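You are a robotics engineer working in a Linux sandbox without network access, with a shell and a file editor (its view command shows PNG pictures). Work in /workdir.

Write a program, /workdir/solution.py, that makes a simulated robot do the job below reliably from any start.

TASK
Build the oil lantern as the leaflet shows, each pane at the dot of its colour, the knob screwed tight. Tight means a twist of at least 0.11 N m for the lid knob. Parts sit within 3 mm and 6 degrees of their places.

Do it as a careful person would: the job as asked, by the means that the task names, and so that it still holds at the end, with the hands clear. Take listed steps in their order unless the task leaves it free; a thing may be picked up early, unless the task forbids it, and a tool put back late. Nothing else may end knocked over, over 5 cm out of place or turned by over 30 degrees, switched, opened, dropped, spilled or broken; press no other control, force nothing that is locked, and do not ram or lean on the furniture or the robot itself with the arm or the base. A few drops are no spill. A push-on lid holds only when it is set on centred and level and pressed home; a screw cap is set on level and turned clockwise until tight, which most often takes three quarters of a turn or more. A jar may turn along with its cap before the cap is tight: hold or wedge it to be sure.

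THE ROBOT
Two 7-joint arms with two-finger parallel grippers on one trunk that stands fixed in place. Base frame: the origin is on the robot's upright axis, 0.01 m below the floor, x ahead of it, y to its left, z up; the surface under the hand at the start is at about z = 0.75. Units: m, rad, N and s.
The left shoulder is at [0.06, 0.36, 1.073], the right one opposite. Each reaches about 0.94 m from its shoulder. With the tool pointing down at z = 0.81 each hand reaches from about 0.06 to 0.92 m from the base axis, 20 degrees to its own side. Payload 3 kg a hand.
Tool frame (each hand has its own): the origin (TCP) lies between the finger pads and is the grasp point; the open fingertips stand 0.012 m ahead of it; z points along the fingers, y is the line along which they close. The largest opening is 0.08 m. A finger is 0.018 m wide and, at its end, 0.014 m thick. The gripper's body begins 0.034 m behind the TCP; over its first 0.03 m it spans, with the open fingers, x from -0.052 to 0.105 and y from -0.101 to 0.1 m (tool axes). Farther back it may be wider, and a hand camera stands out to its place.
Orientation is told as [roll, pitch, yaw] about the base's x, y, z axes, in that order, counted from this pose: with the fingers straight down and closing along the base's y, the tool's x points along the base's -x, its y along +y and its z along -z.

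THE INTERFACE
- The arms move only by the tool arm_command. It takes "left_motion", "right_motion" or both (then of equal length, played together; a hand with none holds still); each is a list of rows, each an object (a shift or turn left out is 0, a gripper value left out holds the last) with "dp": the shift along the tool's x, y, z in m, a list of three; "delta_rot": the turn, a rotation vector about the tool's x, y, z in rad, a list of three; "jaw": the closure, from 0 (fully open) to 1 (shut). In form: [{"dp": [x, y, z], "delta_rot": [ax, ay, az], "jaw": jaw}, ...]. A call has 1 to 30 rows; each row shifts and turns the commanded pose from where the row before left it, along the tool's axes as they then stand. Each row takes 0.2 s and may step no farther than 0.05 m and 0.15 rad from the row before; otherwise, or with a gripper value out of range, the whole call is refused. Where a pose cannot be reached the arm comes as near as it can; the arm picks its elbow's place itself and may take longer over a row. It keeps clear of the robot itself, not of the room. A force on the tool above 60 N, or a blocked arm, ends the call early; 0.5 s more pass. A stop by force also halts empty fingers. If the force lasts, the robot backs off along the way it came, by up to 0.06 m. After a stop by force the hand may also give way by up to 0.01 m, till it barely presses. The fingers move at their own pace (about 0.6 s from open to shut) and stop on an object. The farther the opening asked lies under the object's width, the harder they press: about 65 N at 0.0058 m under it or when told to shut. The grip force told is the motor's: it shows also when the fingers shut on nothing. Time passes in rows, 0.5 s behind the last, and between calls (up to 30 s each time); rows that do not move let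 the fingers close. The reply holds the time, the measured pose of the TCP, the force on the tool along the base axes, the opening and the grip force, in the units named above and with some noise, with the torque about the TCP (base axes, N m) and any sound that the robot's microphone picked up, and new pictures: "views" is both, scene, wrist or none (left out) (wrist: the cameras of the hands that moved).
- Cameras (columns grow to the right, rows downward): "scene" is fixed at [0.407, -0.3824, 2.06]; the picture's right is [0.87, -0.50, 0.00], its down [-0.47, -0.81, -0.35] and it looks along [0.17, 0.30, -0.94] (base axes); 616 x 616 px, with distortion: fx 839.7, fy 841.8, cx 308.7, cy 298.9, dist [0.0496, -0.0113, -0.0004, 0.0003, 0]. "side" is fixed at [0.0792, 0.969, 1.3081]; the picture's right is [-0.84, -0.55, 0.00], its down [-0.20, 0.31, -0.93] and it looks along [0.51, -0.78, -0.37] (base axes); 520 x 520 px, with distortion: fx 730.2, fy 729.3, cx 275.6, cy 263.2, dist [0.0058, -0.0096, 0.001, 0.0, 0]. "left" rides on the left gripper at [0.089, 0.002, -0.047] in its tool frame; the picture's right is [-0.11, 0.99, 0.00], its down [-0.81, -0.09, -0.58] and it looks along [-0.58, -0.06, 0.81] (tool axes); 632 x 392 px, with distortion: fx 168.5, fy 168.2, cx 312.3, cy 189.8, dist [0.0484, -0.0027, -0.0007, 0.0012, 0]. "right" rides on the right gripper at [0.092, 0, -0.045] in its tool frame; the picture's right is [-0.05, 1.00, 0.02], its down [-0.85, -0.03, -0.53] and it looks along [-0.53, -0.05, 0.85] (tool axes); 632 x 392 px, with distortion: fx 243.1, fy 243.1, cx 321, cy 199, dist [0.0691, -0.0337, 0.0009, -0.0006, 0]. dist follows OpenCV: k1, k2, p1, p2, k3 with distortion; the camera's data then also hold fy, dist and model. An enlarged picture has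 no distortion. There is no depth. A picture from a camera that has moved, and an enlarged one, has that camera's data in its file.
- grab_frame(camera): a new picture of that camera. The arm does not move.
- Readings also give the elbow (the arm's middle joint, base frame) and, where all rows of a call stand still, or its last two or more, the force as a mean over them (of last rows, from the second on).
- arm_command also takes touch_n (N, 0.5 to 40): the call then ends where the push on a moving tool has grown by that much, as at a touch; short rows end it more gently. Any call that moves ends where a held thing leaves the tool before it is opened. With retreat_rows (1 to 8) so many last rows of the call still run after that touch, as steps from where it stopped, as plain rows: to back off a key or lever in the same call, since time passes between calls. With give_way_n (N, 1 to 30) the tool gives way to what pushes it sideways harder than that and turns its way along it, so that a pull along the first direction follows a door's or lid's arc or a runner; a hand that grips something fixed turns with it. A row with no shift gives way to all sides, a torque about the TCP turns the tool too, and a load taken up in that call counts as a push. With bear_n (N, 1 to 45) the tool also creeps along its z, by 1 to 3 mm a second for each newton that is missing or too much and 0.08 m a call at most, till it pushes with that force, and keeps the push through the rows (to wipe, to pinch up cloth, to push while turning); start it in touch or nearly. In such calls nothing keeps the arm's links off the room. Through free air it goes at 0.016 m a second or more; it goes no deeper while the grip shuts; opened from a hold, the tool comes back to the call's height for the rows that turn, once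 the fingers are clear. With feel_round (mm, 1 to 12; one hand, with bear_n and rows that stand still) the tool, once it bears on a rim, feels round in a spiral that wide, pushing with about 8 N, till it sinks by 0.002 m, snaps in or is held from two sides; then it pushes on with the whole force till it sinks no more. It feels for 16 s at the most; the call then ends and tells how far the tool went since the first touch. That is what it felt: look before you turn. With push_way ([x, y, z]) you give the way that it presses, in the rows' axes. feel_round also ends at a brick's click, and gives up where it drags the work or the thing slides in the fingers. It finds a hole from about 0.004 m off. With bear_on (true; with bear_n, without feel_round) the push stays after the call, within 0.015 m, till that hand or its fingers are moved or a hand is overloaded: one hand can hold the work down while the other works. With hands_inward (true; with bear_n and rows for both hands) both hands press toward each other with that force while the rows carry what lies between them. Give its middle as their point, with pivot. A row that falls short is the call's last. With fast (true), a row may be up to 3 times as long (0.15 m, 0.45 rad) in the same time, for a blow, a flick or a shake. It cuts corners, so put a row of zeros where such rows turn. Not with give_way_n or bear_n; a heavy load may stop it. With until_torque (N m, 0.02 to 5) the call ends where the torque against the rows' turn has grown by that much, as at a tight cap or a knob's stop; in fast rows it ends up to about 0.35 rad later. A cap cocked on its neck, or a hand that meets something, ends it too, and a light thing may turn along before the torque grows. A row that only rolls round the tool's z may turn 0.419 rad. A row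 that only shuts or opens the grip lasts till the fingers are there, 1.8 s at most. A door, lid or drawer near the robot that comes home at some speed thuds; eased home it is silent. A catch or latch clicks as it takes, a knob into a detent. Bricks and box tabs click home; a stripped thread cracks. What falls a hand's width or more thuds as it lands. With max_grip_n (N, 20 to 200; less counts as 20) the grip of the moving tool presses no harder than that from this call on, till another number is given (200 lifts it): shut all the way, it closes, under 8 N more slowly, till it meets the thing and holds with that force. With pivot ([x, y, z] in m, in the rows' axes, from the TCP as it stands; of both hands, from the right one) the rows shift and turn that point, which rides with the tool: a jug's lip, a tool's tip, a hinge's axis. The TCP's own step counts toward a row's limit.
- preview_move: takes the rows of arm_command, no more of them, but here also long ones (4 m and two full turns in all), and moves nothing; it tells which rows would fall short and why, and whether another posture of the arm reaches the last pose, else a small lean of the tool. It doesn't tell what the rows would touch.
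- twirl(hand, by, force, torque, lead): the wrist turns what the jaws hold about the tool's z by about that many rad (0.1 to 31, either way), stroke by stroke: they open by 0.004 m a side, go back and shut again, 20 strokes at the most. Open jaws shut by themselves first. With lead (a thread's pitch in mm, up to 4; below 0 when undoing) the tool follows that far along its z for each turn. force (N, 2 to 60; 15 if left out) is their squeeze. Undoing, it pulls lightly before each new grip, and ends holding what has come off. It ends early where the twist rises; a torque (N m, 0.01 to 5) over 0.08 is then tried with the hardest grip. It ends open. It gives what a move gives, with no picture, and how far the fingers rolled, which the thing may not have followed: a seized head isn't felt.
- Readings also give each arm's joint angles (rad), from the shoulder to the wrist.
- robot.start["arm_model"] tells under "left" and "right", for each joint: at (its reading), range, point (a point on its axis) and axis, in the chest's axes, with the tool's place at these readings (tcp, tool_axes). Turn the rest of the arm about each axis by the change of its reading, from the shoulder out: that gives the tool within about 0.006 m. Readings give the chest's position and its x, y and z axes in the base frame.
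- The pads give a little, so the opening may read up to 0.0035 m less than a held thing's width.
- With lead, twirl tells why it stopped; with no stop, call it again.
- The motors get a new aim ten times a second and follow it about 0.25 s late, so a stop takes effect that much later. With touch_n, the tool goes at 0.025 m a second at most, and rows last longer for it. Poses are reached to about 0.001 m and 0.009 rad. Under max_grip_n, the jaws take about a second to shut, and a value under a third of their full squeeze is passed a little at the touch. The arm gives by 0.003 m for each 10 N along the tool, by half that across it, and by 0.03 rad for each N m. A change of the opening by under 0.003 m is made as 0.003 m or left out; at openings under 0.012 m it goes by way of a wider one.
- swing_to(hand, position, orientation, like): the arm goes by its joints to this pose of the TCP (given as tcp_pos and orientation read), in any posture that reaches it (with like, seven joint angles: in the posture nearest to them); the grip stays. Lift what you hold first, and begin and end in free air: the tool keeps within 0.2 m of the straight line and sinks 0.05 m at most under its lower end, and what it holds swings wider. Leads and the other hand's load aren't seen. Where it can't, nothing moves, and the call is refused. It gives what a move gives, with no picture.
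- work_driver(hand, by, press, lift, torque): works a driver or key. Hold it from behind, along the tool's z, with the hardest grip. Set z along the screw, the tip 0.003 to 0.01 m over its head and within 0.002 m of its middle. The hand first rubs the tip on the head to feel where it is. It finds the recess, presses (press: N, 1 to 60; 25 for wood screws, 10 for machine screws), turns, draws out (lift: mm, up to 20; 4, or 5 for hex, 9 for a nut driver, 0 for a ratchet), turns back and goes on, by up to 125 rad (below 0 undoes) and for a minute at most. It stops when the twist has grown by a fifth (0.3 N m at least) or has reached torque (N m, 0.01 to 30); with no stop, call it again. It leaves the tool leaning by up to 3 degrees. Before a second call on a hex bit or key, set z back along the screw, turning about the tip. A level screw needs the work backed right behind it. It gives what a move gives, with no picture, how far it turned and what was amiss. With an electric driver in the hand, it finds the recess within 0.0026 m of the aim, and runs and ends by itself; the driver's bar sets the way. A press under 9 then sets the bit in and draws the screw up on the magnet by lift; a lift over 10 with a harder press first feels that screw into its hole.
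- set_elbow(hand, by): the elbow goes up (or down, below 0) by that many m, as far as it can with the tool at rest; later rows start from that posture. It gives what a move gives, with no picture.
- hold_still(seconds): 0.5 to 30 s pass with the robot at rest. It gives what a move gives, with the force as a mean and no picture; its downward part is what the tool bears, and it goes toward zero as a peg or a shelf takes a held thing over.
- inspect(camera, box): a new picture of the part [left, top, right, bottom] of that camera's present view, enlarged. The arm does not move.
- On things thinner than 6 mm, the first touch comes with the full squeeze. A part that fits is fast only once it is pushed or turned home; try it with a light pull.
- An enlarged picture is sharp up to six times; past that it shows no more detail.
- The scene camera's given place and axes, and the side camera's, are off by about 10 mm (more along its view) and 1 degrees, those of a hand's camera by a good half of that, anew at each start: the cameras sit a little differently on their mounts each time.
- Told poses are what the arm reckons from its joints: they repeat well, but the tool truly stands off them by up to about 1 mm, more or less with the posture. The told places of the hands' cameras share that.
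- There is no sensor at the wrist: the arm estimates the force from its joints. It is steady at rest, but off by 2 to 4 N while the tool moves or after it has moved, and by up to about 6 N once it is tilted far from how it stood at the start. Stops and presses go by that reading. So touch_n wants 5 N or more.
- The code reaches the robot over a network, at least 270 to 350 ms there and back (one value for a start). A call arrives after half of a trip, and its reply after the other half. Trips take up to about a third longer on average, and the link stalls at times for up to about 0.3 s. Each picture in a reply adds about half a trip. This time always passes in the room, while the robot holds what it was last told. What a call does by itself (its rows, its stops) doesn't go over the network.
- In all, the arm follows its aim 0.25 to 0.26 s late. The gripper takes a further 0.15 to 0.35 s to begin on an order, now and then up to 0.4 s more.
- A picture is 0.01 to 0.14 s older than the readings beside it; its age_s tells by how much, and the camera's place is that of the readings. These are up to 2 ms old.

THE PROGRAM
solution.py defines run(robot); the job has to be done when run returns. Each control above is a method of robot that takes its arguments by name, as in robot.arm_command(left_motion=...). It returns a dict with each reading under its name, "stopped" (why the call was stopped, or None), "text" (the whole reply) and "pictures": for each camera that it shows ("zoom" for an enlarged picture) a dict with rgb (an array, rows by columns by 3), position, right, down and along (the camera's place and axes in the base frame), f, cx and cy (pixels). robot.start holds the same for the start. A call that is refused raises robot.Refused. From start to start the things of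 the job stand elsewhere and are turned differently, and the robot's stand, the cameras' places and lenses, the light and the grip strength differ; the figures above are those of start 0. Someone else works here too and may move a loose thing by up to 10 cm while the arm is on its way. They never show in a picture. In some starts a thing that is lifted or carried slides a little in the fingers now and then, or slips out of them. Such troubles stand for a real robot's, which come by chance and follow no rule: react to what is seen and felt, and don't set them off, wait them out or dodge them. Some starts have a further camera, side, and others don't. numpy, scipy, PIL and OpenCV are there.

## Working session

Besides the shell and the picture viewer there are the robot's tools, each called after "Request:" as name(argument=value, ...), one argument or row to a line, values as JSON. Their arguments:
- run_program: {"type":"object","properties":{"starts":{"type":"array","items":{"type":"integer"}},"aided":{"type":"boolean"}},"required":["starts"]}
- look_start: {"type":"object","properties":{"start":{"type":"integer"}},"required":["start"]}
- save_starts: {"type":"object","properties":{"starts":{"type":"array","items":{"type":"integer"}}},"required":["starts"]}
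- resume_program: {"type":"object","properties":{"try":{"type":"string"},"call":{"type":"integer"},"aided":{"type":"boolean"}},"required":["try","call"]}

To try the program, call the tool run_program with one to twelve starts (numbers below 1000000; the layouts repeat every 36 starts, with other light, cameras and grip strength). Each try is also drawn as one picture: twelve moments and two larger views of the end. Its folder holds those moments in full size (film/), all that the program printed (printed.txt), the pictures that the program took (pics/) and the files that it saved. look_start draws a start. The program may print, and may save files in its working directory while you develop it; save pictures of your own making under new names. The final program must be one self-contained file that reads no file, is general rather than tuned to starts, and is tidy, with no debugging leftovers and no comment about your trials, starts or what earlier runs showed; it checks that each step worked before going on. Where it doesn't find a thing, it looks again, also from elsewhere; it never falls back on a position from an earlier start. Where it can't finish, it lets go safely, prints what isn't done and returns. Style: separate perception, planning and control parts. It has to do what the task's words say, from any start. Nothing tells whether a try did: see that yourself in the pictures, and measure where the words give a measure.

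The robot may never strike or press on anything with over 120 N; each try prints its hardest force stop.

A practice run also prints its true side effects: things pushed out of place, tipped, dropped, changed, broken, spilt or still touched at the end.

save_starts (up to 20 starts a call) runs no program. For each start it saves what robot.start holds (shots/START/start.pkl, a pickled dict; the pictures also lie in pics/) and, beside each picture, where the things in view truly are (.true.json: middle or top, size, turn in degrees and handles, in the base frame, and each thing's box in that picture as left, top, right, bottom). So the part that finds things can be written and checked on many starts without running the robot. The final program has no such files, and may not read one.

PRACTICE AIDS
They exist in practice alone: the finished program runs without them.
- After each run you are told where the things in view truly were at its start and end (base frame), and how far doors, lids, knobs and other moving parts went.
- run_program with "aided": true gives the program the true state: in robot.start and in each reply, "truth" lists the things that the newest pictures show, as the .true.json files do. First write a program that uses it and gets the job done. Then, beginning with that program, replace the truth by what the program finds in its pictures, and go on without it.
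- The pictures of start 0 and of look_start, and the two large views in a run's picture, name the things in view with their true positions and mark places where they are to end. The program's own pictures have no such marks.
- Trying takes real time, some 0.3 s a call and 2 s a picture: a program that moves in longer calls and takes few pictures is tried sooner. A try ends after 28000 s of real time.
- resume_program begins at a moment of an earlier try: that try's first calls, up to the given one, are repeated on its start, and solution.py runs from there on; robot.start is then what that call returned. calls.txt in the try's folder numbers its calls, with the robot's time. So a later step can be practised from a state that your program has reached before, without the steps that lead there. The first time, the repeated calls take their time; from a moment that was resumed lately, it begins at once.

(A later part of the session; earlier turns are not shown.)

```bash
cd /workdir && cat src/26_world.py src/30_plan.py
```

```text
class World:
    """What is known of the room: the table's height, the kit's parts and their seats.

    clutter holds places of other things, mishaps the tool poses at which something went wrong.
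    """

    def __init__(self):
        self.table = 0.74
        self.base, self.crown = Part("base", BASE), Part("crown", CROWN)
        self.dish, self.cup, self.candle = Part("dish", DISH), Part("cup", CUP), Part("candle", CANDLE)
        self.bowl, self.lid, self.knob = Part("bowl", BOWL), Part("lid", LID), Part("knob", KNOB)
        self.post_rack, self.pane_rack = Part("post rack", POST_RACK), Part("pane rack", PANE_RACK)
        self.leaflet = Part("leaflet", LEAFLET)
        self.slots = {rack: [Seat(rack, place, stock.depth, 0, stock.turns, stock.play)
                             for place in stock.places]
                      for rack, stock in zip((self.post_rack, self.pane_rack), STOCKS.values())}
        self.posts = [Part("post", POST, seat=slot) for slot in self.slots[self.post_rack]]
        self.panes = [Part("pane", PANE, seat=slot) for slot in self.slots[self.pane_rack]]
        self.missing = [self.base, self.crown, self.post_rack, self.pane_rack, self.lid, self.cup,
                        self.bowl, self.dish, self.candle, self.knob]
        self.kit = self.missing + self.posts + self.panes
        self.dots, self.clutter, self.mishaps = None, np.zeros((0, 3)), []
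        self.resize(1.04 * MM)

    def resize(self, scale):
        for part in self.kit:
            part.scale = scale
            if part.root in self.missing:
                part.pose = part.seat.pose if part.seat else Pose()

    def others(self, *parts):
        """All that has been found, but for these parts."""
        return [part for part in (*self.kit, self.leaflet)
                if part.pose and part.root not in self.missing and part not in parts]

    def behind_leaflet(self, points):
        """Whether these places lie under the leaflet, or behind the wall that it stands at."""
        back, aside, _ = np.moveaxis(self.leaflet.pose.local(points), -1, 0)
        return back > np.where(abs(aside) < LEAFLET.high[1] * MM, 0, LEAFLET.high[0] * MM)

    def tops_near(self, part):
        """The heights on which the part may come to rest, if it falls about where it is."""
        tops = [self.table]
        for other in self.others(part, self.leaflet, *self.posts, *self.panes):
            top = other.cloud[:, 2].max()
            if norm(level(other.middle - part.middle)) < other.radius + 60 * MM:
                if abs(top - np.array(tops)).min() > 8 * MM:
                    tops.append(top)
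        return tops

    def slots_for(self, part):
        return [slot for rack, slots in self.slots.items() for slot in slots
                if STOCKS[rack.shape].shape is part.shape]

    def load(self, holder):
        return [part for part in self.kit if part.seat and part.seat.holder is holder]

    def free(self, seats):
        return [seat for seat in seats if all(part.seat is not seat for part in self.kit)]

    def move(self, part, pose):
        """Notes a part's new pose; what it carries goes along."""
        for other in self.load(part):
            self.move(other, pose @ part.pose.inverse() @ other.pose)
        part.pose = Pose(pose.p, rot(rotvec(pose.R)))

    def found(self, part, pose, seat=None):
        self.move(part, pose)
        part.seat, part.astray = seat, part.lies and not seat
        self.missing = [other for other in self.missing if other is not part]

    @contextmanager
    def supposing(self, moves):
        """For a while, has the parts at the seats given with them."""
        before = {part: part.pose for part, _ in moves}
        for part, seat in moves:
            part.pose = seat.pose
        try:
            yield
        finally:
            for part, pose in before.items():
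                part.pose = pose

    def looks(self, part):
        """The model to look for, a rack with what it holds, and the parts that may hide it."""
        model = part.at(part.pose)
        if part.astray:
            model.shape = ASTRAY.get(part.shape, part.shape)
        if part not in self.slots:
            return model, self.others(part)
        empty = self.free(self.slots[part])
        filled = [outline for outline, slot in zip(STOCKS[part.shape].outlines, self.slots[part])
                  if slot not in empty]
        model.shape = Shape(part.shape.solids + filled, part.shape.marks, 2, part.shape.sure)
        return model, self.others(part, *self.load(part))


# ---------------------------------------------------------------------------
# Planning
# ---------------------------------------------------------------------------

SAFE_HEIGHT, CLUTTER_HEIGHT, FULL_STRETCH, MOST_TILT = 130 * MM, 85 * MM, 0.7165, 1.2
MOST_RIGHTING = 75 * DEG
# The low and high corners of the table's middle part, where things may be set down.
OPEN_TABLE = np.array([(0.42, -0.32), (0.82, 0.42)])
# The left hand without its fingers, as the low and high corners of boxes in the tool frame (mm).
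HAND_BOXES = [[(-24, -105, -108), (24, 105, -31)], [(-56, -24, -84), (-20, 24, -39)],
              [(20, -23, -92), (114, 23, -36)], [(-46, -46, -150), (46, 46, -100)],
              [(-28, 40, -150), (28, 90, -100)]]
# A finger's half width, thickness and stretch along the tool (mm), from its tip back.
FINGER_STEPS = [(9, 14, -7, 12), (10, 19, -15, -7), (10, 26, -33, -15)]

Plan = namedtuple("Plan", "cost hand part pinch grip seat")


def cost_of(plan):
    return plan.cost


def off_table(point):
    return norm(point[:2] - np.clip(point[:2], *OPEN_TABLE))


def shoulder(hand):
    return np.array([0.06, 0.36 * HANDS[hand], 1.073])


def tool_pose(p, yaw=0.0, pitch=0.0):
    return Pose(p, rot(UP * yaw) @ rot(EY * pitch) @ DOWN)


def parking(hand):
    return tool_pose((0.29, 0.53 * HANDS[hand], 1.05), 0.5 * HANDS[hand])


def tool_yaw(pose):
    turn = pose.R @ DOWN
    return np.arctan2(turn[1, 0] - turn[0, 1], turn[0, 0] + turn[1, 1])


def tool_tilt(pose):
    return np.pi - pose.lean


def roll(hand, pose):
    """About how far the last joint stands from the middle of its range."""
    return wrap(tool_yaw(pose) - bearing(pose.p - shoulder(hand)) + HANDS[hand] * np.pi / 4)


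def wrist(hand, pose):
    return pose(0.088 * unit(level(pose.local(shoulder(hand)))) - 0.207 * UP)


def stretch(hand, pose):
    return norm(wrist(hand, pose) - shoulder(hand))


def drawn_in(hand, pose):
    """The pose, brought level toward the shoulder as far as it is out of reach."""
    excess = np.clip(stretch(hand, pose) - FULL_STRETCH, 0, 0.1)
    return pose.shifted(1.3 * excess * unit(level(shoulder(hand) - pose.p)))


def posture_cost(hand, pose):
    """How awkward a pose and the way up from it are for the arm; infinite if out of reach."""
    reach, turn = max(stretch(hand, pose), stretch(hand, pose.shifted(0.1 * UP))), roll(hand, pose)
    tilt = tool_tilt(pose)
    crossed = pose.p[1] * HANDS[hand] < -0.33
    if not 0.25 < reach < FULL_STRETCH or abs(turn) > 2.65 or tilt > MOST_TILT or crossed:
        return np.inf
    cramped = max(0.33 - norm(level(wrist(hand, pose))), 0)
    return (max(reach - 0.69, cramped) / 0.02) ** 2 + (turn / 2.5) ** 4 + (tilt / 0.4) ** 2


def lookout(camera, point, distance, turn=0.0, pitch=0.0):
    """The tool pose from which a hand's camera has the point straight ahead."""
    tool = tool_pose((0, 0, 0), bearing(point - shoulder(camera.name)) + turn, pitch)
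    return tool.shifted(point - (tool @ camera.mount)(UP * distance))


def opening(part, pinch):
    return pinch.width * part.scale + pinch.play * MM


def last_drop(part, pinch, seat):
    """How far a part may have to sink by itself, where the fingers cannot follow it all the way."""
    if not seat.depth:
        return 12 * MM * (pinch in FALLEN_PINCHES[part.shape])
    return max(seat.depth + 6 - pinch.tips, 0) * part.scale * pinch.edgewise


def way_out(tool):
    """The steepest way in which open jaws leave what lies between them."""
    return unit(UP - tool.R[2, 1] * tool.R[:, 1])


def upright_grips(part, fineness):
    for pinch in PINCHES.get(part.shape, ()):
        pitches = np.arange(-52.5, 53, 7.5 / fineness) * DEG
        for yaw, pitch in itertools.product(pinch.yaws, pitches):
            # The middle of the pads' ends lies on the part's axis, their lowest corner at the tips.
            corner = (4 * np.cos(pitch) + 9 * abs(np.sin(pitch))) * MM
            touch = np.array([*pinch.aside, pinch.tips]) * part.scale + UP * corner
            yield pinch.cost + 2 * abs(pitch), pinch, tool_pose(touch, yaw * DEG, pitch) @ Pose(-8 * MM * UP)


def fallen_grips(part, fineness):
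    cloud, floor = part.cloud, part.floor
    spin = bearing(part.pose.R[2]) * (part.shape.round or part.shape is POST)
    for pinch in FALLEN_PINCHES.get(part.shape, ()):
        bulk = Bulk("left", opening(part, pinch))
        tips = bulk.corners[bulk.corners[:, 2] > 0]
        for yaw, pitch in itertools.product(pinch.yaws, np.arange(-180, 180, 15 / fineness)):
            frame = part.frame(UP * pinch.tips, spin + yaw * DEG) @ Pose(np.r_[pinch.aside, 0] * part.scale)
            tool = frame @ tool_pose(0 * UP, 0, pitch * DEG) @ Pose(-3 * MM * UP)
            tool = tool.shifted(UP * max(floor + 0.1 * MM - tool(tips)[:, 2].min(), 0))
            off_middle = abs(tool.local(frame.p) / MM - 3 * UP) / (9, 1.5, 9)
            if tool_tilt(tool) < MOST_TILT and abs(tool.R[2, 1]) < 0.7 and off_middle.max() < 0.95:
                passing = (tool.shifted(way_out(tool) * out * MM) for out in (0, 20, 40, 60))
                if all(bulk.gaps(pose, cloud).min() > 2 * MM for pose in passing):
                    yield 2 * off_middle.max() + 4 * abs(tool.R[2, 1]), pinch, part.pose.inverse() @ tool


@lru_cache(maxsize=64)
def grips_by_stance(shape, scale, up, fineness):
    part = Part("", shape, Pose(R=rot(EY * -np.arccos(up[2])) @ rot(UP * -bearing(np.array(up)))), scale)
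    return sorted((fallen_grips if part.lies else upright_grips)(part, fineness), key=lambda way: way[0])


def grips(part, fineness=1):
    """Ways to hold a part, as (cost, pinch, tool pose in the part's frame), the plainest first."""
    return grips_by_stance(part.shape, part.scale, tuple(part.pose.R[2].round(4)), fineness)


class Bulk:
    """The space that a hand takes up, with its jaws at an opening and with what it carries."""

    def __init__(self, hand, width, load=()):
        boxes = [np.sort(np.multiply(box, (1, HANDS[hand], 1)), axis=0) * MM for box in HAND_BOXES]
        for (half, thick, back, front), side in itertools.product(FINGER_STEPS, (-1, 1)):
            box = np.array([(-half, 0, back), (half, thick, front)]) * MM + EY * width / 2
            boxes.append(np.sort(box * (1, side, 1), axis=0))
        if len(load):
            boxes.append([load.min(0), load.max(0)])
        self.hand, self.boxes = hand, np.array(boxes)
        self.corners = np.vstack([list(itertools.product(*box.T)) for box in self.boxes])

    def balls(self, pose):
        """The middles of balls that cover the wrist and the end of the forearm, and their radius."""
        middle = wrist(self.hand, pose)
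        back = unit(shoulder(self.hand) - middle)
        inward = HANDS[self.hand] * unit(np.cross(back, pose.R[:, 2]))
        return middle + np.array([0 * back, 0.075 * inward, 0.11 * back]), 0.056

    def lowest(self, pose):
        middles, radius = self.balls(pose)
        return min(pose(self.corners)[:, 2].min(), middles[:, 2].min() - radius)

    def gaps(self, pose, points):
        """How far each of the points is from the hand."""
        local, (middles, radius) = pose.local(points)[:, None], self.balls(pose)
        outside = local - np.clip(local, self.boxes[:, 0], self.boxes[:, 1])
        return np.minimum(norm(outside).min(1), norm(points[:, None] - middles).min(1) - radius)


class Room:
    """The things that a hand has to keep clear of: all in the world but the given parts."""

    FAR = 50 * MM

    def __init__(self, world, *without):
        parts = world.others(*without)
        self.table, self.mishaps = world.table, world.mishaps
        self.clutter = world.clutter + UP * CLUTTER_HEIGHT
        self.clouds = [part.cloud for part in parts]
        self.middles = np.array([part.middle for part in parts]).reshape(-1, 3)
        self.extents = np.array([part.extent for part in parts])
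        self.margins = np.array([12 * MM * (part is world.leaflet) for part in parts])

    def gaps(self, bulk, pose, below=FAR):
        """The room left to each thing, but for what lies more than so far below the hand."""
        gaps, lowest = bulk.gaps(pose, self.middles) - self.extents, bulk.lowest(pose)
        for k in np.flatnonzero(gaps < self.FAR):
            cloud = self.clouds[k]
            gaps[k] = bulk.gaps(pose, cloud[cloud[:, 2] > lowest - below]).min(initial=1.0)
        return np.append(gaps - self.margins, np.sign(lowest - self.table))

    def cost(self, bulk, pose):
        gaps = self.gaps(bulk, pose, below=0)
        if gaps.min() <= 0:
            return np.inf
        gaps = gaps[gaps < self.FAR]
        clutter = bulk.gaps(pose, self.clutter[norm(self.clutter - pose.p) < 0.2]).clip(0)
        again = [(norm(pose.p - other.p) / 0.03) ** 2 + (pose.angle_to(other) / 0.5) ** 2
                 for other in self.mishaps]
        return (np.sum(np.exp(-gaps / (4 * MM)) + 0.3 * np.exp(-gaps / (15 * MM)))
                + 1.2 * np.log1p(np.exp(-clutter / (10 * MM)).sum()) + 3 * np.exp(-np.array(again)).sum())

    def easiest(self, bulk, poses, limit=np.inf):
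        """The cost and index of the best of these tool poses, if that is under the limit."""
        postures = [posture_cost(bulk.hand, pose) for pose in poses]
        choice = (np.inf, 0)
        for k in np.argsort(postures):
            if postures[k] < min(choice[0], limit):
                choice = min(choice, (postures[k] + self.cost(bulk, poses[k]), k))
        return choice

    def hover(self, bulk, pose):
        """The pose, raised till the hand is well over everything."""
        pose = pose.shifted(UP * max(self.table + SAFE_HEIGHT - bulk.lowest(pose), 0))
        while self.gaps(bulk, drawn_in(bulk.hand, pose)).min() < 25 * MM:
            pose = pose.shifted(10 * MM * UP)
        return drawn_in(bulk.hand, pose)

    def route(self, bulk, start, goal):
        """Poses that lead up from the start, across in free air, and down to the goal."""
        def raised(pose):
            return drawn_in(hand, pose.shifted(UP * max(height - pose.p[2], 0)))

        hand = bulk.hand
        turn = sum(sign * (roll(hand, pose) + bearing(pose.p - shoulder(hand)))
                   for sign, pose in ((1, goal), (-1, start)))
        unturned = goal @ Pose(R=rot(UP * turn))
        length = norm(level(goal.p - start.p)) + 0.12 * (abs(turn) + start.angle_to(unturned))
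        across = [start.toward(unturned, share) @ Pose(R=rot(-UP * turn * share))
                  for share in np.linspace(0, 1, int(length / (35 * MM)) + 2)]
        height = min(start.p[2], goal.p[2])
        if length > 20 * MM:
            height = max(self.hover(bulk, Pose(level(pose.p) + UP * height, pose.R)).p[2] for pose in across)
        lift = start.shifted(UP * np.clip(height - start.p[2], 0, 0.1))
        return [drawn_in(hand, lift)] + [raised(pose) for pose in across] + [goal]


class Planner:
    """Chooses which part goes where, by which hand and with which grip."""

    DETOUR, DROP = 4, 20

    def __init__(self, world):
        self.world = world

    def direct(self, part, seat, limit=np.inf, fineness=1):
        """The best plan that takes the part to the seat in one go."""
        room, plan = Room(self.world, part), Plan(limit, None, part, None, None, seat)
        turns = symmetries(0 if part.shape.round and not part.lies else part.turns, fineness)
        goals = [seat.pose @ turn for turn in symmetries(seat.turns)]
        for (cost, pinch, grip), hand in itertools.product(grips(part, fineness), HANDS):
            drop = last_drop(part, pinch, seat)
            cost += self.DROP * (drop * seat.depth > 0)
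            if cost < plan.cost:
                bulk, held = Bulk(hand, opening(part, pinch)), [turn @ grip for turn in turns]
                picking, k = room.easiest(bulk, [part.pose @ pose for pose in held], plan.cost - cost)
                cost += picking
                if cost < plan.cost:
                    ends = [goal.shifted(UP * drop) @ held[k] for goal in goals]
                    cost += room.easiest(bulk, ends, plan.cost - cost)[0]
                    plan = min(plan, Plan(cost, hand, part, pinch, held[k], seat), key=cost_of)
        return plan

    def graspable(self, part):
        """Whether any hand gets at the part as it lies."""
        room = Room(self.world, part)
        return any(room.easiest(Bulk(hand, opening(part, pinch)), [part.pose @ grip])[0] < np.inf
                   for (_, pinch, grip), hand in itertools.product(grips(part, 3), HANDS))

    def placing(self, arm, seat):
        """The cost and the turn with which the part that the arm holds goes best into the seat."""
        part, turns = arm.held, symmetries(seat.turns)
        end = seat.pose.shifted(UP * last_drop(part, arm.pinch, seat))
        cost, k = Room(self.world, part).easiest(Bulk(arm.hand, opening(part, arm.pinch)),
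                                                 [end @ turn @ arm.grip for turn in turns])
        return cost, turns[k]

    def free_places(self, part):
        """The roomiest places on the table that have room for the part."""
        world = self.world
        taken = level(np.vstack([other.cloud for other in world.others(part)] + [world.clutter]))
        xs, ys = (np.arange(low, high, 0.03) for low, high in OPEN_TABLE.T)
        spots = [Pose((x, y, world.table)) for x in xs for y in ys]
        finds = [(norm(taken - level(spot.p)).min(), spot) for spot in spots]
        finds = [(min(room, 0.13) - norm(spot.p[:2] - (0.58, 0)) / 8, spot)
                 for room, spot in finds if room > part.extent + 8 * MM]
        return [spot.p for _, spot in distinct(finds, 0.1)[:4]]

    def on_table(self, part, turn, yaws=(0,)):
        return [Seat.on_table(part.resting(place, rot(UP * yaw * DEG) @ turn))
                for place in self.free_places(part) for yaw in yaws]

    def stands(self, part):
        """Free seats in which the part can stand, or from which it tips toward standing."""
        if self.world.slots_for(part):
            return self.world.free(self.world.slots_for(part))
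        lean = max(part.pose.lean - MOST_RIGHTING, 0)
        return self.on_table(part, rot(EX * lean), (0, 90, 180, 270) if lean else (0,))

    def rests(self, part):
        """Free seats in which the part can stay for a while, standing or lying as it is."""
        if not part.lies:
            return self.stands(part)
        if part.shape.round:
            return self.on_table(part, flattened(part))
        spin = (np.pi / 2 - bearing(part.pose.R[2])) * (part.shape is not PANE)
        return self.on_table(part, FLAT @ rot(UP * spin), (0, -60, -120, -180))

    def slides(self, part):
        """Shifts and turns by which a fallen part can slide over the table to where a hand gets at it."""
        def slid(share):
            return part.at(part.pose.turned(UP * spin * share, part.middle).shifted(shift * share))

        def overlap(moved):
            return sum(other.holds(moved.cloud).sum() for other in near)

        world, axis = self.world, bearing(part.pose.R[:, 2])
        near = [other for other in world.others(part) if norm(other.middle - part.middle) < other.extent + 0.2]
        ways = (0, 180, 15, -15, 165, 195) if part.shape is POST else range(0, 360, 30)
        for spin, length, way in itertools.product((0, 0.8, -0.8), (45, 75, 110, 150), ways):
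            shift = heading(axis + way * DEG) * length * MM
            end = part.resting(level(part.middle + shift) + UP * world.table, flattened(slid(1)))
            blocked = (overlap(slid(gone / length)) > overlap(part) + 3 for gone in range(10, length + 6, 10))
            if off_table(end.middle) < off_table(part.middle) + 10 * MM and not any(blocked):
                with world.supposing([(part, Seat.on_table(end))]):
                    freed = not end.clashes(near) and self.graspable(part)
                if freed:
                    yield shift, spin

    def dragging(self, part):
        """How shut fingers draw a fallen part into the open: the hand, and its first and last pose."""
        room = Room(self.world, part)
        plumb = part.middle + np.linspace(part.extent, -part.extent, 400)[:, None] * UP
        top = plumb[part.holds(plumb).argmax()]
        tools = [tool_pose(top + UP * abs(pitch) * 9 * MM, yaw * DEG, pitch) @ Pose(-12 * MM * UP)
                 for yaw in range(0, 360, 15) for pitch in (0, 0.3, -0.3, 0.6, -0.6)]
        starts = [(room.easiest(Bulk(hand, 0), [tool])[0], hand, tool) for hand in HANDS for tool in tools]
        starts = sorted((start for start in starts if start[0] < np.inf), key=lambda start: start[0])
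        for shift, spin in self.slides(part):
            for _, hand, tool in starts:
                way = [tool.turned(UP * spin * share, top).shifted(shift * share) for share in (0.35, 0.7, 1)]
                if all(room.easiest(Bulk(hand, 0), [pose])[0] < np.inf for pose in way):
                    return hand, tool, way[-1]
        raise NoWay(f"no hand gets at the fallen {part.name}")

    def by_rest(self, part, seat, limit, fineness=1, meanwhile=()):
        """The best first leg to a rest, at the cost of both; meanwhile, other parts move to seats."""
        plan = Plan(limit, None, part, None, None, seat)
        for rest in self.rests(part) if limit > self.DETOUR else ():
            with self.world.supposing([*meanwhile, (part, rest)]):
                second = self.direct(part, seat, plan.cost - self.DETOUR)
            if second.hand:
                first = self.direct(part, rest, plan.cost - self.DETOUR - second.cost, fineness)
                if first.hand:
                    plan = first._replace(cost=first.cost + second.cost + self.DETOUR)
        return plan

    def choose(self, wants):
        """The best next move toward one of the wants (part, seat), by way of a rest if need be."""
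        plan = Plan(np.inf, *[None] * 5)
        for fineness in (1, 3):
            for way, (part, seat) in itertools.product((self.direct, self.by_rest), wants):
                plan = min(plan, way(part, seat, plan.cost, fineness), key=cost_of)
            if plan.hand:
                return plan
        raise NoWay("no hand can bring the next part to its place")

    def forethought(self, part, seat, meanwhile):
        """A plan that sets the part elsewhere now, if what is built meanwhile would hem it in."""
        with self.world.supposing(meanwhile):
            later = self.by_rest(part, seat, self.direct(part, seat).cost).cost
        return self.by_rest(part, seat, later - 1, meanwhile=meanwhile)
```

```bash
cd /workdir && cat src/40_arm.py src/50_scout.py
```

```text
# ---------------------------------------------------------------------------
# Control
# ---------------------------------------------------------------------------

FULL_OPENING = 80 * MM
# Under a push the commanded pose lies deeper than the tool, and the tool creeps outward (m/N).
SINKING, CREEP = 0.55 * MM, 0.11 * MM


def rows_between(start, end, step, turn_step=0.14):
    turn = rotvec(start.R.T @ end.R)
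    count = int(max(norm(end.p - start.p) / step, norm(turn) / turn_step)) + 1
    return [{"dp": ((end.p - start.p) @ start.toward(end, k / count).R / count).tolist(),
             "delta_rot": (turn / count).tolist()} for k in range(count)]


class Arm:
    """One arm: its readings, its commanded pose (aim), and the part that it holds in its grip."""

    def __init__(self, robot, hand):
        self.robot, self.hand = robot, hand
        self.held = self.grip = self.pinch = None
        self.note(robot.start, astray=True)
        self.camera, self.easy_joints = Camera(robot, hand, self), self.joints.tolist()

    def note(self, reply, astray):
        """Takes in the readings, and notices when the held part is gone."""
        position, angles, self.width, self.torque, self.elbow, self.joints = (
            np.array(reply[f"{self.hand}_{name}"], float)
            for name in ("tcp_pos", "orientation", "width", "wrist_torque", "elbow", "joint angles"))
        self.pose = Pose(position, Rotation.from_euler("xyz", angles).as_matrix() @ DOWN)
        if astray:
            self.aim_anew()
        if self.held:
            self.held.pose = self.pose @ self.grip.inverse()
            if self.width < max(self.pinch.width * self.held.scale - 6 * MM, 1 * MM):
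                part, self.held = self.held, None
                raise Lost(part)

    def aim_anew(self):
        self.aim, self.arrivals = self.pose, 1

    def call(self, control, **arguments):
        """Runs one of the robot's controls; tells whether it was stopped."""
        try:
            reply = control(**arguments)
        except self.robot.Refused as refusal:
            raise Trouble(f"the {self.hand} arm refused: {refusal}") from None
        self.note(reply, astray=reply["stopped"] or "feel_round" in arguments)
        return bool(reply["stopped"])

    def bulk(self, width=None):
        load = self.grip.local(self.held.at(Pose()).cloud) if self.held else ()
        return Bulk(self.hand, self.width if width is None else width, load)

    def command(self, rows, **options):
        """Plays the rows; tells whether they were cut short."""
        return any(self.call(self.robot.arm_command, **{f"{self.hand}_motion": rows[k:k + 30]}, **options)
                   for k in range(0, len(rows), 30))

    def follow(self, poses, step=45 * MM, width=None, **options):
        """Goes through the poses, setting the jaws after the first; tells whether it was stopped."""
        legs = [rows_between(start, end, step) for start, end in zip([self.aim, *poses], poses)]
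        if width is not None:
            legs[1][0]["jaw"] = 1 - min(width / FULL_OPENING, 1)
        self.aim = poses[-1]
        return self.command(sum(legs, []), **options)

    def move(self, *poses, **options):
        """Goes through the poses in free air."""
        if self.follow(poses, **options):
            raise Trouble(f"the {self.hand} hand met something on its way")
        off = norm(self.pose.p - self.aim.p) > 2.5 * MM or self.pose.angle_to(self.aim) > 1.2 * DEG
        self.arrivals = 1 if off else min(self.arrivals + 1, 8)
        self.aim = self.aim.toward(self.pose, 1 / self.arrivals)
        if norm(self.pose.p - poses[-1].p) > 8 * MM or self.pose.angle_to(poses[-1]) > 3 * DEG:
            raise Trouble(f"the {self.hand} hand falls short")

    def raise_elbow(self):
        """Brings the elbow back up if it has wandered to a side, where joints run into their ends."""
        sideways = unit(np.cross(UP, wrist(self.hand, self.pose) - shoulder(self.hand)))
        for _ in range(2):
            if abs((self.elbow - shoulder(self.hand)) @ sideways) > 50 * MM:
                self.call(self.robot.set_elbow, hand=self.hand, by=0.3)

    def unwind(self, height):
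        """If the forearm has rolled over, rises and swings back into an easy posture at this height."""
        if abs(self.joints[4]) > 1.85:
            self.follow([self.aim.shifted(UP * max(height - self.aim.p[2], 0))])
            outward = level(self.pose.p - shoulder(self.hand))
            place = level(shoulder(self.hand)) + 0.5 * unit(outward) + UP * height
            self.call(self.robot.swing_to, hand=self.hand, position=place.tolist(),
                      orientation=[0, 0, float(bearing(outward))], like=self.easy_joints)
            self.aim_anew()

    def settle(self, pose, within):
        """Goes to a nearby pose, and closer if need be."""
        for _ in range(3):
            self.move(pose, step=20 * MM)
            if norm(level(self.pose.p - pose.p)) < within:
                return

    def touch(self, pose, force=6, step=3 * MM):
        """Goes slowly down toward the pose till it meets something; tells whether it did."""
        met = self.follow([Pose(level(pose.p) + UP * self.aim.p[2], pose.R), pose], step, touch_n=force)
        if met:
            self.aim = Pose(level(pose.p) + UP * self.pose.p[2], pose.R)
        return met

    def lower(self, pose):
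        """Goes down to the pose, ready to stop at anything in the way."""
        if self.touch(pose, 9, 5 * MM) and self.pose.p[2] > pose.p[2] + 2 * MM:
            raise Trouble(f"the {self.hand} hand met something below it")

    def dip(self, pose, deeper):
        """Goes straight to the pose, and so much deeper if nothing stops the fingertips."""
        self.follow([pose, pose.shifted(-UP * deeper)], 2.5 * MM, touch_n=5)
        if norm(self.pose.p - pose.p) > 5 * MM:
            raise Trouble(f"the {self.hand} hand met something below it")

    def feel(self, force, width):
        """Presses down and feels round for the way in."""
        self.command([{}, {}], bear_n=force, feel_round=width / MM,
                     push_way=(-UP @ self.aim.R).tolist())

    def wipe(self, start, end):
        """Sets the fingertips down at the start, draws them to the end with a light push, and rises."""
        self.touch(start.shifted(-8 * MM * UP))
        self.follow([Pose(level(end.p) + UP * self.aim.p[2], end.R)], 4 * MM, bear_n=8,
                    push_way=(-UP @ self.aim.R).tolist())
        self.aim_anew()
        self.move(self.aim.shifted(35 * MM * UP), step=9 * MM)

    @contextmanager
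    def bearing_down(self, force):
        """For a while, presses the tool straight down where it stands."""
        place = self.pose.p
        shift = -CREEP * force * unit(level(place - shoulder(self.hand)))
        for _ in range(2):
            self.command([{"dp": (shift @ self.aim.R / 4).tolist()}] * 4 + [{}], bear_n=force)
            self.aim, shift = self.aim.shifted(shift), level(place - self.pose.p)
        self.aim = self.aim.shifted(-UP * SINKING * force)
        try:
            yield
        finally:
            self.follow([Pose(level(place) + UP * self.pose.p[2], self.aim.R)], step=4 * MM)

    def wring(self, angle, **options):
        """Rolls the tool clockwise; tells the torque that is read against that."""
        count = int(abs(angle) / 0.4) + 1
        self.aim = self.aim @ Pose(R=rot(UP * angle))
        self.command([{"delta_rot": [0, 0, angle / count]}] * count, **options)
        return self.torque[2]

    def open(self, width):
        self.held = None
        self.command([{"jaw": 1 - min(width / FULL_OPENING, 1)}])

    def let_go(self, width, shift=0.0):
        """Takes the push off what is gripped and shifts it, then opens the jaws and rises."""
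        self.settle(Pose(self.pose.p + shift + 0.3 * MM * UP, self.aim.R), 0.5 * MM)
        self.open(width)
        self.move(self.aim.shifted(35 * MM * UP), step=9 * MM)

    def shut(self, part, pinch):
        """Grips the part, and makes sure that something of its width is between the pads."""
        self.command([{"jaw": 1}], max_grip_n=pinch.force)
        if not -3.5 * MM < self.width - pinch.width * part.scale < 1.5 * MM or self.width < MM:
            self.open(opening(part, pinch))
            raise Trouble(f"the grip missed the {part.name}")

    def hold(self, part, pinch):
        self.shut(part, pinch)
        self.held, self.pinch, self.grip = part, pinch, part.pose.inverse() @ self.pose


# ---------------------------------------------------------------------------
# Job
# ---------------------------------------------------------------------------

WORK_AREA = np.array([0.65, 0, 0]), np.array([0.36, 0.62])
# Ways for a hand to look at a point: the camera's distance, and the turn and pitch of the hand.
GAUGING = [(0.38, 0, 0), (0.27, 0.9, -0.3), (0.24, 1.4, 0.1), (0.24, 2.1, 0.5), (0.24, 2.9, 0.6),
           (0.29, 0, -0.4), (0.24, -2.9, 0.6), (0.24, -2.1, 0.5), (0.24, -1.4, 0.1), (0.27, -0.9, -0.3)]
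FROM_SIDES = [(0.29, 1.3, 0.15), (0.29, 0, 0.1), (0.29, -1.3, 0.15)]
FROM_ABOVE = (0.38, 0, 0.3)
SEARCHING = [(0.5, 0.38), (0.76, 0.38), (0.74, 0.1), (0.5, 0.1)]


class Body:
    """The robot as a whole: moves one hand at a time through the room."""

    def __init__(self, robot, world):
        self.world, self.scene = world, Camera(robot, "scene")
        self.arms = {hand: Arm(robot, hand) for hand in HANDS}

    def nearest(self, point):
        return min(self.arms.values(), key=lambda arm: norm(point - shoulder(arm.hand)))

    def carry(self, arm, goal, width=None):
        arm.unwind(self.world.table + 0.33)
        route = Room(self.world, arm.held).route(arm.bulk(width), arm.aim, goal)
        arm.move(*route, width=width)
        arm.raise_elbow()

    def park(self, but=None):
        for arm in self.arms.values():
            if arm is not but and norm(arm.aim.p - parking(arm.hand).p) > 20 * MM:
                self.carry(arm, parking(arm.hand))

    def go(self, arm, goal, width=None):
        self.park(but=arm)
        self.carry(arm, goal, width)

    def go_over(self, arm, pose, width=None):
        self.go(arm, Room(self.world, arm.held).hover(arm.bulk(width), pose), width)

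    def look_at(self, arm, point, distance, turn, pitch):
        """Points a hand's camera at the point, from nearer the shoulder if need be; False if it can't."""
        bulk, room = arm.bulk(FULL_OPENING), Room(self.world)
        homeward = unit(np.cross(UP, shoulder(arm.hand) - point))
        for lean, farther in ((0, 0), (0.05, 0.04), (0.2, 0.02), (0.35, 0.05), (0.5, 0.08)):
            pose = lookout(arm.camera, point, distance + farther, turn, pitch).turned(homeward * lean, point)
            if (posture_cost(arm.hand, pose) < 6 and room.gaps(bulk, pose).min() > 40 * MM
                    and bulk.lowest(pose) > self.world.table + SAFE_HEIGHT):
                with suppress(Trouble):
                    self.go(arm, pose, FULL_OPENING)
                    return True
        return False


class Scout:
    """Finds the parts and keeps track of them; those that are doubted may have fallen over."""

    def __init__(self, body, world):
        self.body, self.world = body, world
        self.ruled_out, self.doubted = {part: [] for part in world.kit}, set()

    def frames(self):
        """Whole pictures of the work area, first from the scene camera, then from the hands."""
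        self.body.park()
        yield self.body.scene, self.body.scene.frame(), WORK_AREA
        for arm, (x, y) in itertools.product(self.body.arms.values(), SEARCHING):
            middle = np.array([x, y * HANDS[arm.hand], 0])
            if self.body.look_at(arm, middle + UP * self.world.table, *FROM_ABOVE):
                yield arm.camera, arm.camera.frame(), (middle, 0.22)

    def sight_base(self, camera, guess, doubt):
        """A view of the base, its support there, and the base as it appears in it."""
        view = camera.zoom(guess, doubt + 5 * MM)
        sight = guess.middle - view.pose.p
        finds = [spot([view], guess.at(guess.pose.shifted(sight * share)), np.arange(-4, 5, 2) * DEG,
                      doubt, 2 * MM)[0] for share in np.linspace(-1, 1, 7) * doubt / 0.4]
        seen = guess.at(best(finds)[1])
        free = freedom((3, 3, norm(sight) * 30), (1, 1, 2), view.pose.R)
        for reach in (4 * MM, 1.5 * MM):
            seen.pose = fit([view], seen, free, reach=reach)
        return view, support(view, seen), seen

    def first_sight(self):
        world = self.world
        for camera, frame, (middle, half) in self.frames():
            if not camera.arm:
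                world.leaflet.pose = find_leaflet(frame, world.table)
            guesses = [Part("base", BASE, Pose(middle + UP * world.table), scale * MM)
                       for scale in (0.94, 0.98, 1.02, 1.06, 1.1)]
            _, pose, guess = best([(*spot([frame], guess, yaws_of(guess, 3 * MM), half, 3 * MM)[0], guess)
                                   for guess in guesses])
            view, score, seen = self.sight_base(camera, guess.at(pose), 15 * MM)
            if score > BASE.sure:
                return guess.at(pose), (camera, view, seen)
        raise Trouble("the base is not to be seen")

    def find_base(self):
        """Finds the base, its size and the colours of its dots, and gauges the cameras on it."""
        world, colours = self.world, []
        guess, sight = self.first_sight()
        gauge = Gauge(guess)

        def take_in(camera, view, seen):
            base = gauge.add(camera, view, seen)
            world.found(world.base, base.pose)
            world.table, view.white = base.pose.p[2], camera.white
            world.resize(base.scale)
            colours.append(dot_colours(view, seen))

        take_in(*sight)
        for arm in self.body.arms.values():
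            before = len(colours)
            for way in GAUGING:
                if self.body.look_at(arm, world.base.middle, *way):
                    doubt = (40 if len(colours) < before + 2 else 12) * MM
                    view, score, seen = self.sight_base(arm.camera, world.base, doubt)
                    if score > BASE.sure:
                        take_in(arm.camera, view, seen)
            if len(colours) < before + 4:
                raise Trouble(f"the {arm.hand} camera does not show the base well enough")
        world.dots = np.median(colours, axis=0)

    def survey(self):
        """Seeks the things that are missing, after a check on where the other loose ones are."""
        world = self.world
        if not world.missing:
            return
        if world.dots is None:
            self.find_base()
        for camera, frame, area in self.frames():
            if not camera.arm:
                world.leaflet.pose = find_leaflet(frame, world.table)
                for part in world.others(world.leaflet):
                    if not part.seat and not world.load(part) and not self.sees(camera, part, 8 * MM):
                        world.missing.append(part)
            for part in world.kit:
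                for turn in STANCES[part.shape][0][:None if part in self.doubted else 1]:
                    if part in world.missing:
                        self.seek(camera, frame, area, part, turn)
            if not world.missing:
                return
        self.doubted.update(world.missing)
        self.ruled_out[world.missing[0]].clear()
        raise Trouble(f"the {world.missing[0].name} is not to be seen")

    def seek(self, camera, frame, area, part, turn):
        """Takes a closer look at the places in a whole picture that look most like the part."""
        world = self.world
        model, others = world.looks(part)
        model = model.resting(area[0] + UP * world.table, rot(UP * part.pose.yaw) @ turn)
        cell = np.clip(model.radius / 25, 1.6 * MM, 2.5 * MM)
        taken = level(np.vstack([other.cloud for other in others] + self.ruled_out[part]))
        room = 0.8 * max(min(model.shape.high[:2]), 9) * part.scale
        places = spot([frame], model, yaws_of(model, 1.5 * cell), area[1], cell, 20)
        places = [place for place in (model.at(pose) for _, pose in places)
                  if norm(taken - level(place.middle)).min() > room
                  and not world.behind_leaflet(place.middle) and colour_match([frame], place, others) > 0.5]
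        finds = [(part.shape.sure + 0.15, None)]
        for place in places[:5]:
            view = camera.zoom(place, 20 * MM)
            score, pose = recognise(view, place, others, 6 * MM, 20 * DEG)
            finds.append((score, self.by_dots(view, pose) if part is world.base else pose))
            if score > 0.72:
                break
        if best(finds)[1]:
            world.found(part, best(finds)[1])

    def by_dots(self, view, pose):
        """Of the six ways round that the base may stand in this pose, the one that its dots show."""
        def agreement(pose):
            return np.sum(chroma(dot_colours(view, self.world.base.at(pose))) * chroma(self.world.dots))

        return max((pose @ turn for turn in symmetries(6)), key=agreement)

    def map_clutter(self):
        """Notes where things stand that do not belong to the kit."""
        world, body = self.world, self.body
        body.park()
        views = [body.scene.frame()]
        for arm in body.arms.values():
            outermost = max(world.kit, key=lambda part: part.pose.p[1] * HANDS[arm.hand])
            if body.look_at(arm, np.array([0.68, outermost.pose.p[1], world.table]), *FROM_ABOVE):
                views.append(arm.camera.frame())
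        world.clutter = np.vstack([find_clutter(view, world.table, world.others()) for view in views])

    def name_panes(self):
        """Tells the panes' colours, from above and from a few sides."""
        world, rack = self.world, self.world.pane_rack

        def tints(camera):
            view = camera.zoom(world.looks(rack)[0], 10 * MM)
            return [tint(view, pane, world.others(pane)) for pane in world.panes]

        arm, colours = self.body.nearest(rack.pose.p), []
        for turn in (-0.9, -0.3, 0.3, 0.9):
            if self.body.look_at(arm, rack.middle, 0.33, turn, -0.15):
                if self.sees(arm.camera, rack, 40 * MM, 5 * DEG):
                    colours.append(tints(arm.camera))
        if len(colours) < 2:
            raise Lost(rack)
        for pane, colour in zip(world.panes, name_colours(np.median(colours, axis=0))):
            pane.name = f"{colour} pane"

    def sees(self, camera, part, half=0.0, turn=0.0):
        """Whether the part is about where it is believed to be; a hand's camera notes where exactly."""
        model, others = self.world.looks(part)
        score, pose = recognise(camera.zoom(model, half + 5 * MM), model, others, half, turn)
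        if score > part.shape.sure and camera.arm:
            self.world.move(part, settled(part.at(pose), self.world.table) if part.lies else pose)
        return score > part.shape.sure

    def locate(self, camera, part, half=0.0, turn=0.0):
        """Measures where a part is, after the thing that it stands in."""
        root = part.root
        if not (self.sees(camera, root, 8 * MM, 15 * DEG) or self.sees(camera, root, 25 * MM, 20 * DEG)):
            raise Lost(root)
        if part is not root and not any(self.sees(camera, part, half + more, turn) for more in (0, 4 * MM)):
            raise Lost(part)

    def check_grip(self, arm):
        """Measures how the held part sits in the hand."""
        model, others = self.world.looks(arm.held)
        slid = model.at(model.pose.shifted(arm.pose.R[:, 2] * model.extent / 4))
        view = arm.camera.zoom(slid, 8 * MM + model.extent / 3)
        score, pose = recognise_held(view, model.at(arm.pose @ arm.grip.inverse()), arm.pose, others)
        if score > 0.3:
            arm.held.pose, arm.grip = pose, pose.inverse() @ arm.pose

    def find_again(self, part, seats):
        """Finds a part that was moved or has slipped near its last place, or else notes it as missing."""
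        if not self.look_round(part, seats):
            self.ruled_out[part].append(part.middle)
            self.doubted.add(part)
            self.world.missing.append(part)
            raise Lost(part)

    def from_sides(self, part, margin):
        arm = self.body.nearest(part.middle)
        return [arm.camera.zoom(part, margin) for way in FROM_SIDES if self.body.look_at(arm, part.middle, *way)]

    def look_round(self, part, seats):
        """Seeks the part round its last place, from several sides: in one of the seats, or loose."""
        world, place = self.world, level(part.middle)
        part.seat, part.astray = None, True
        model, others = world.looks(part)
        views = self.from_sides(model.resting(place + UP * world.table, model.pose.R), 0.11)
        if not views or self.sits_in(views, part, world.free(seats)):
            return bool(views)
        finds = []
        for turns in STANCES[part.shape]:
            if not finds or best(finds)[0] < 0.7:
                starts = [model.resting(place + UP * top, rot(UP * part.pose.yaw) @ turn)
                          for top in world.tops_near(part) for turn in turns]
                finds += search(views, starts, others, 0.12)
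        return any(self.confirm(part, pose) for score, pose in distinct(finds, 20 * MM)[:2] if score > 0.3)

    def sits_in(self, views, part, seats):
        """Whether the views show the part in one of the seats."""
        world, finds = self.world, [(part.shape.sure, None, None)]
        seats = [seat for seat in seats if norm(level(seat.pose.p - part.middle)) < 60 * MM]
        for root in {seat.holder.root for seat in seats}:
            model, others = world.looks(root)
            world.move(root, fit(views, model, freedom((2, 2, 1), (0, 0, 2)), others, reach=4 * MM))
        for seat in seats:
            shape = ROD if part.shape is POST and not seat.turns else part.shape
            for start in Part(part.name, shape, seat.nearest(part.pose), part.scale, seat).leanings():
                score, pose = recognise_from_sides(views, start, world.others(part))
                finds.append((score * seat.holds(pose), pose, seat))
        _, pose, seat = best(finds)
        if seat:
            world.found(part, pose, seat)
        return bool(seat)

    def confirm(self, part, pose):
        """Whether close views show the loose part about in this pose, with one end up or the other."""
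        model, others = self.world.looks(part)
        model.pose = pose
        views = self.from_sides(model, 12 * MM)
        ends = [pose, pose.turned(np.pi * pose.R[:, 0], model.middle)][:1 + model.shape.round]
        score, model.pose = best([(0, pose)] + [recognise_from_sides(views, model.at(end), others)
                                                for end in ends if views])
        if score < model.shape.sure + 0.08:
            return False
        if part.shape is PANE and model.pose.R[2, 2] < 0:
            model.pose = model.pose.turned(np.pi * model.pose.R[:, 1], model.middle)
        pose = settled(part.at(model.pose), self.world.table)
        self.world.found(part, self.by_dots(views[0], pose) if part is self.world.base else pose)
        return True
```

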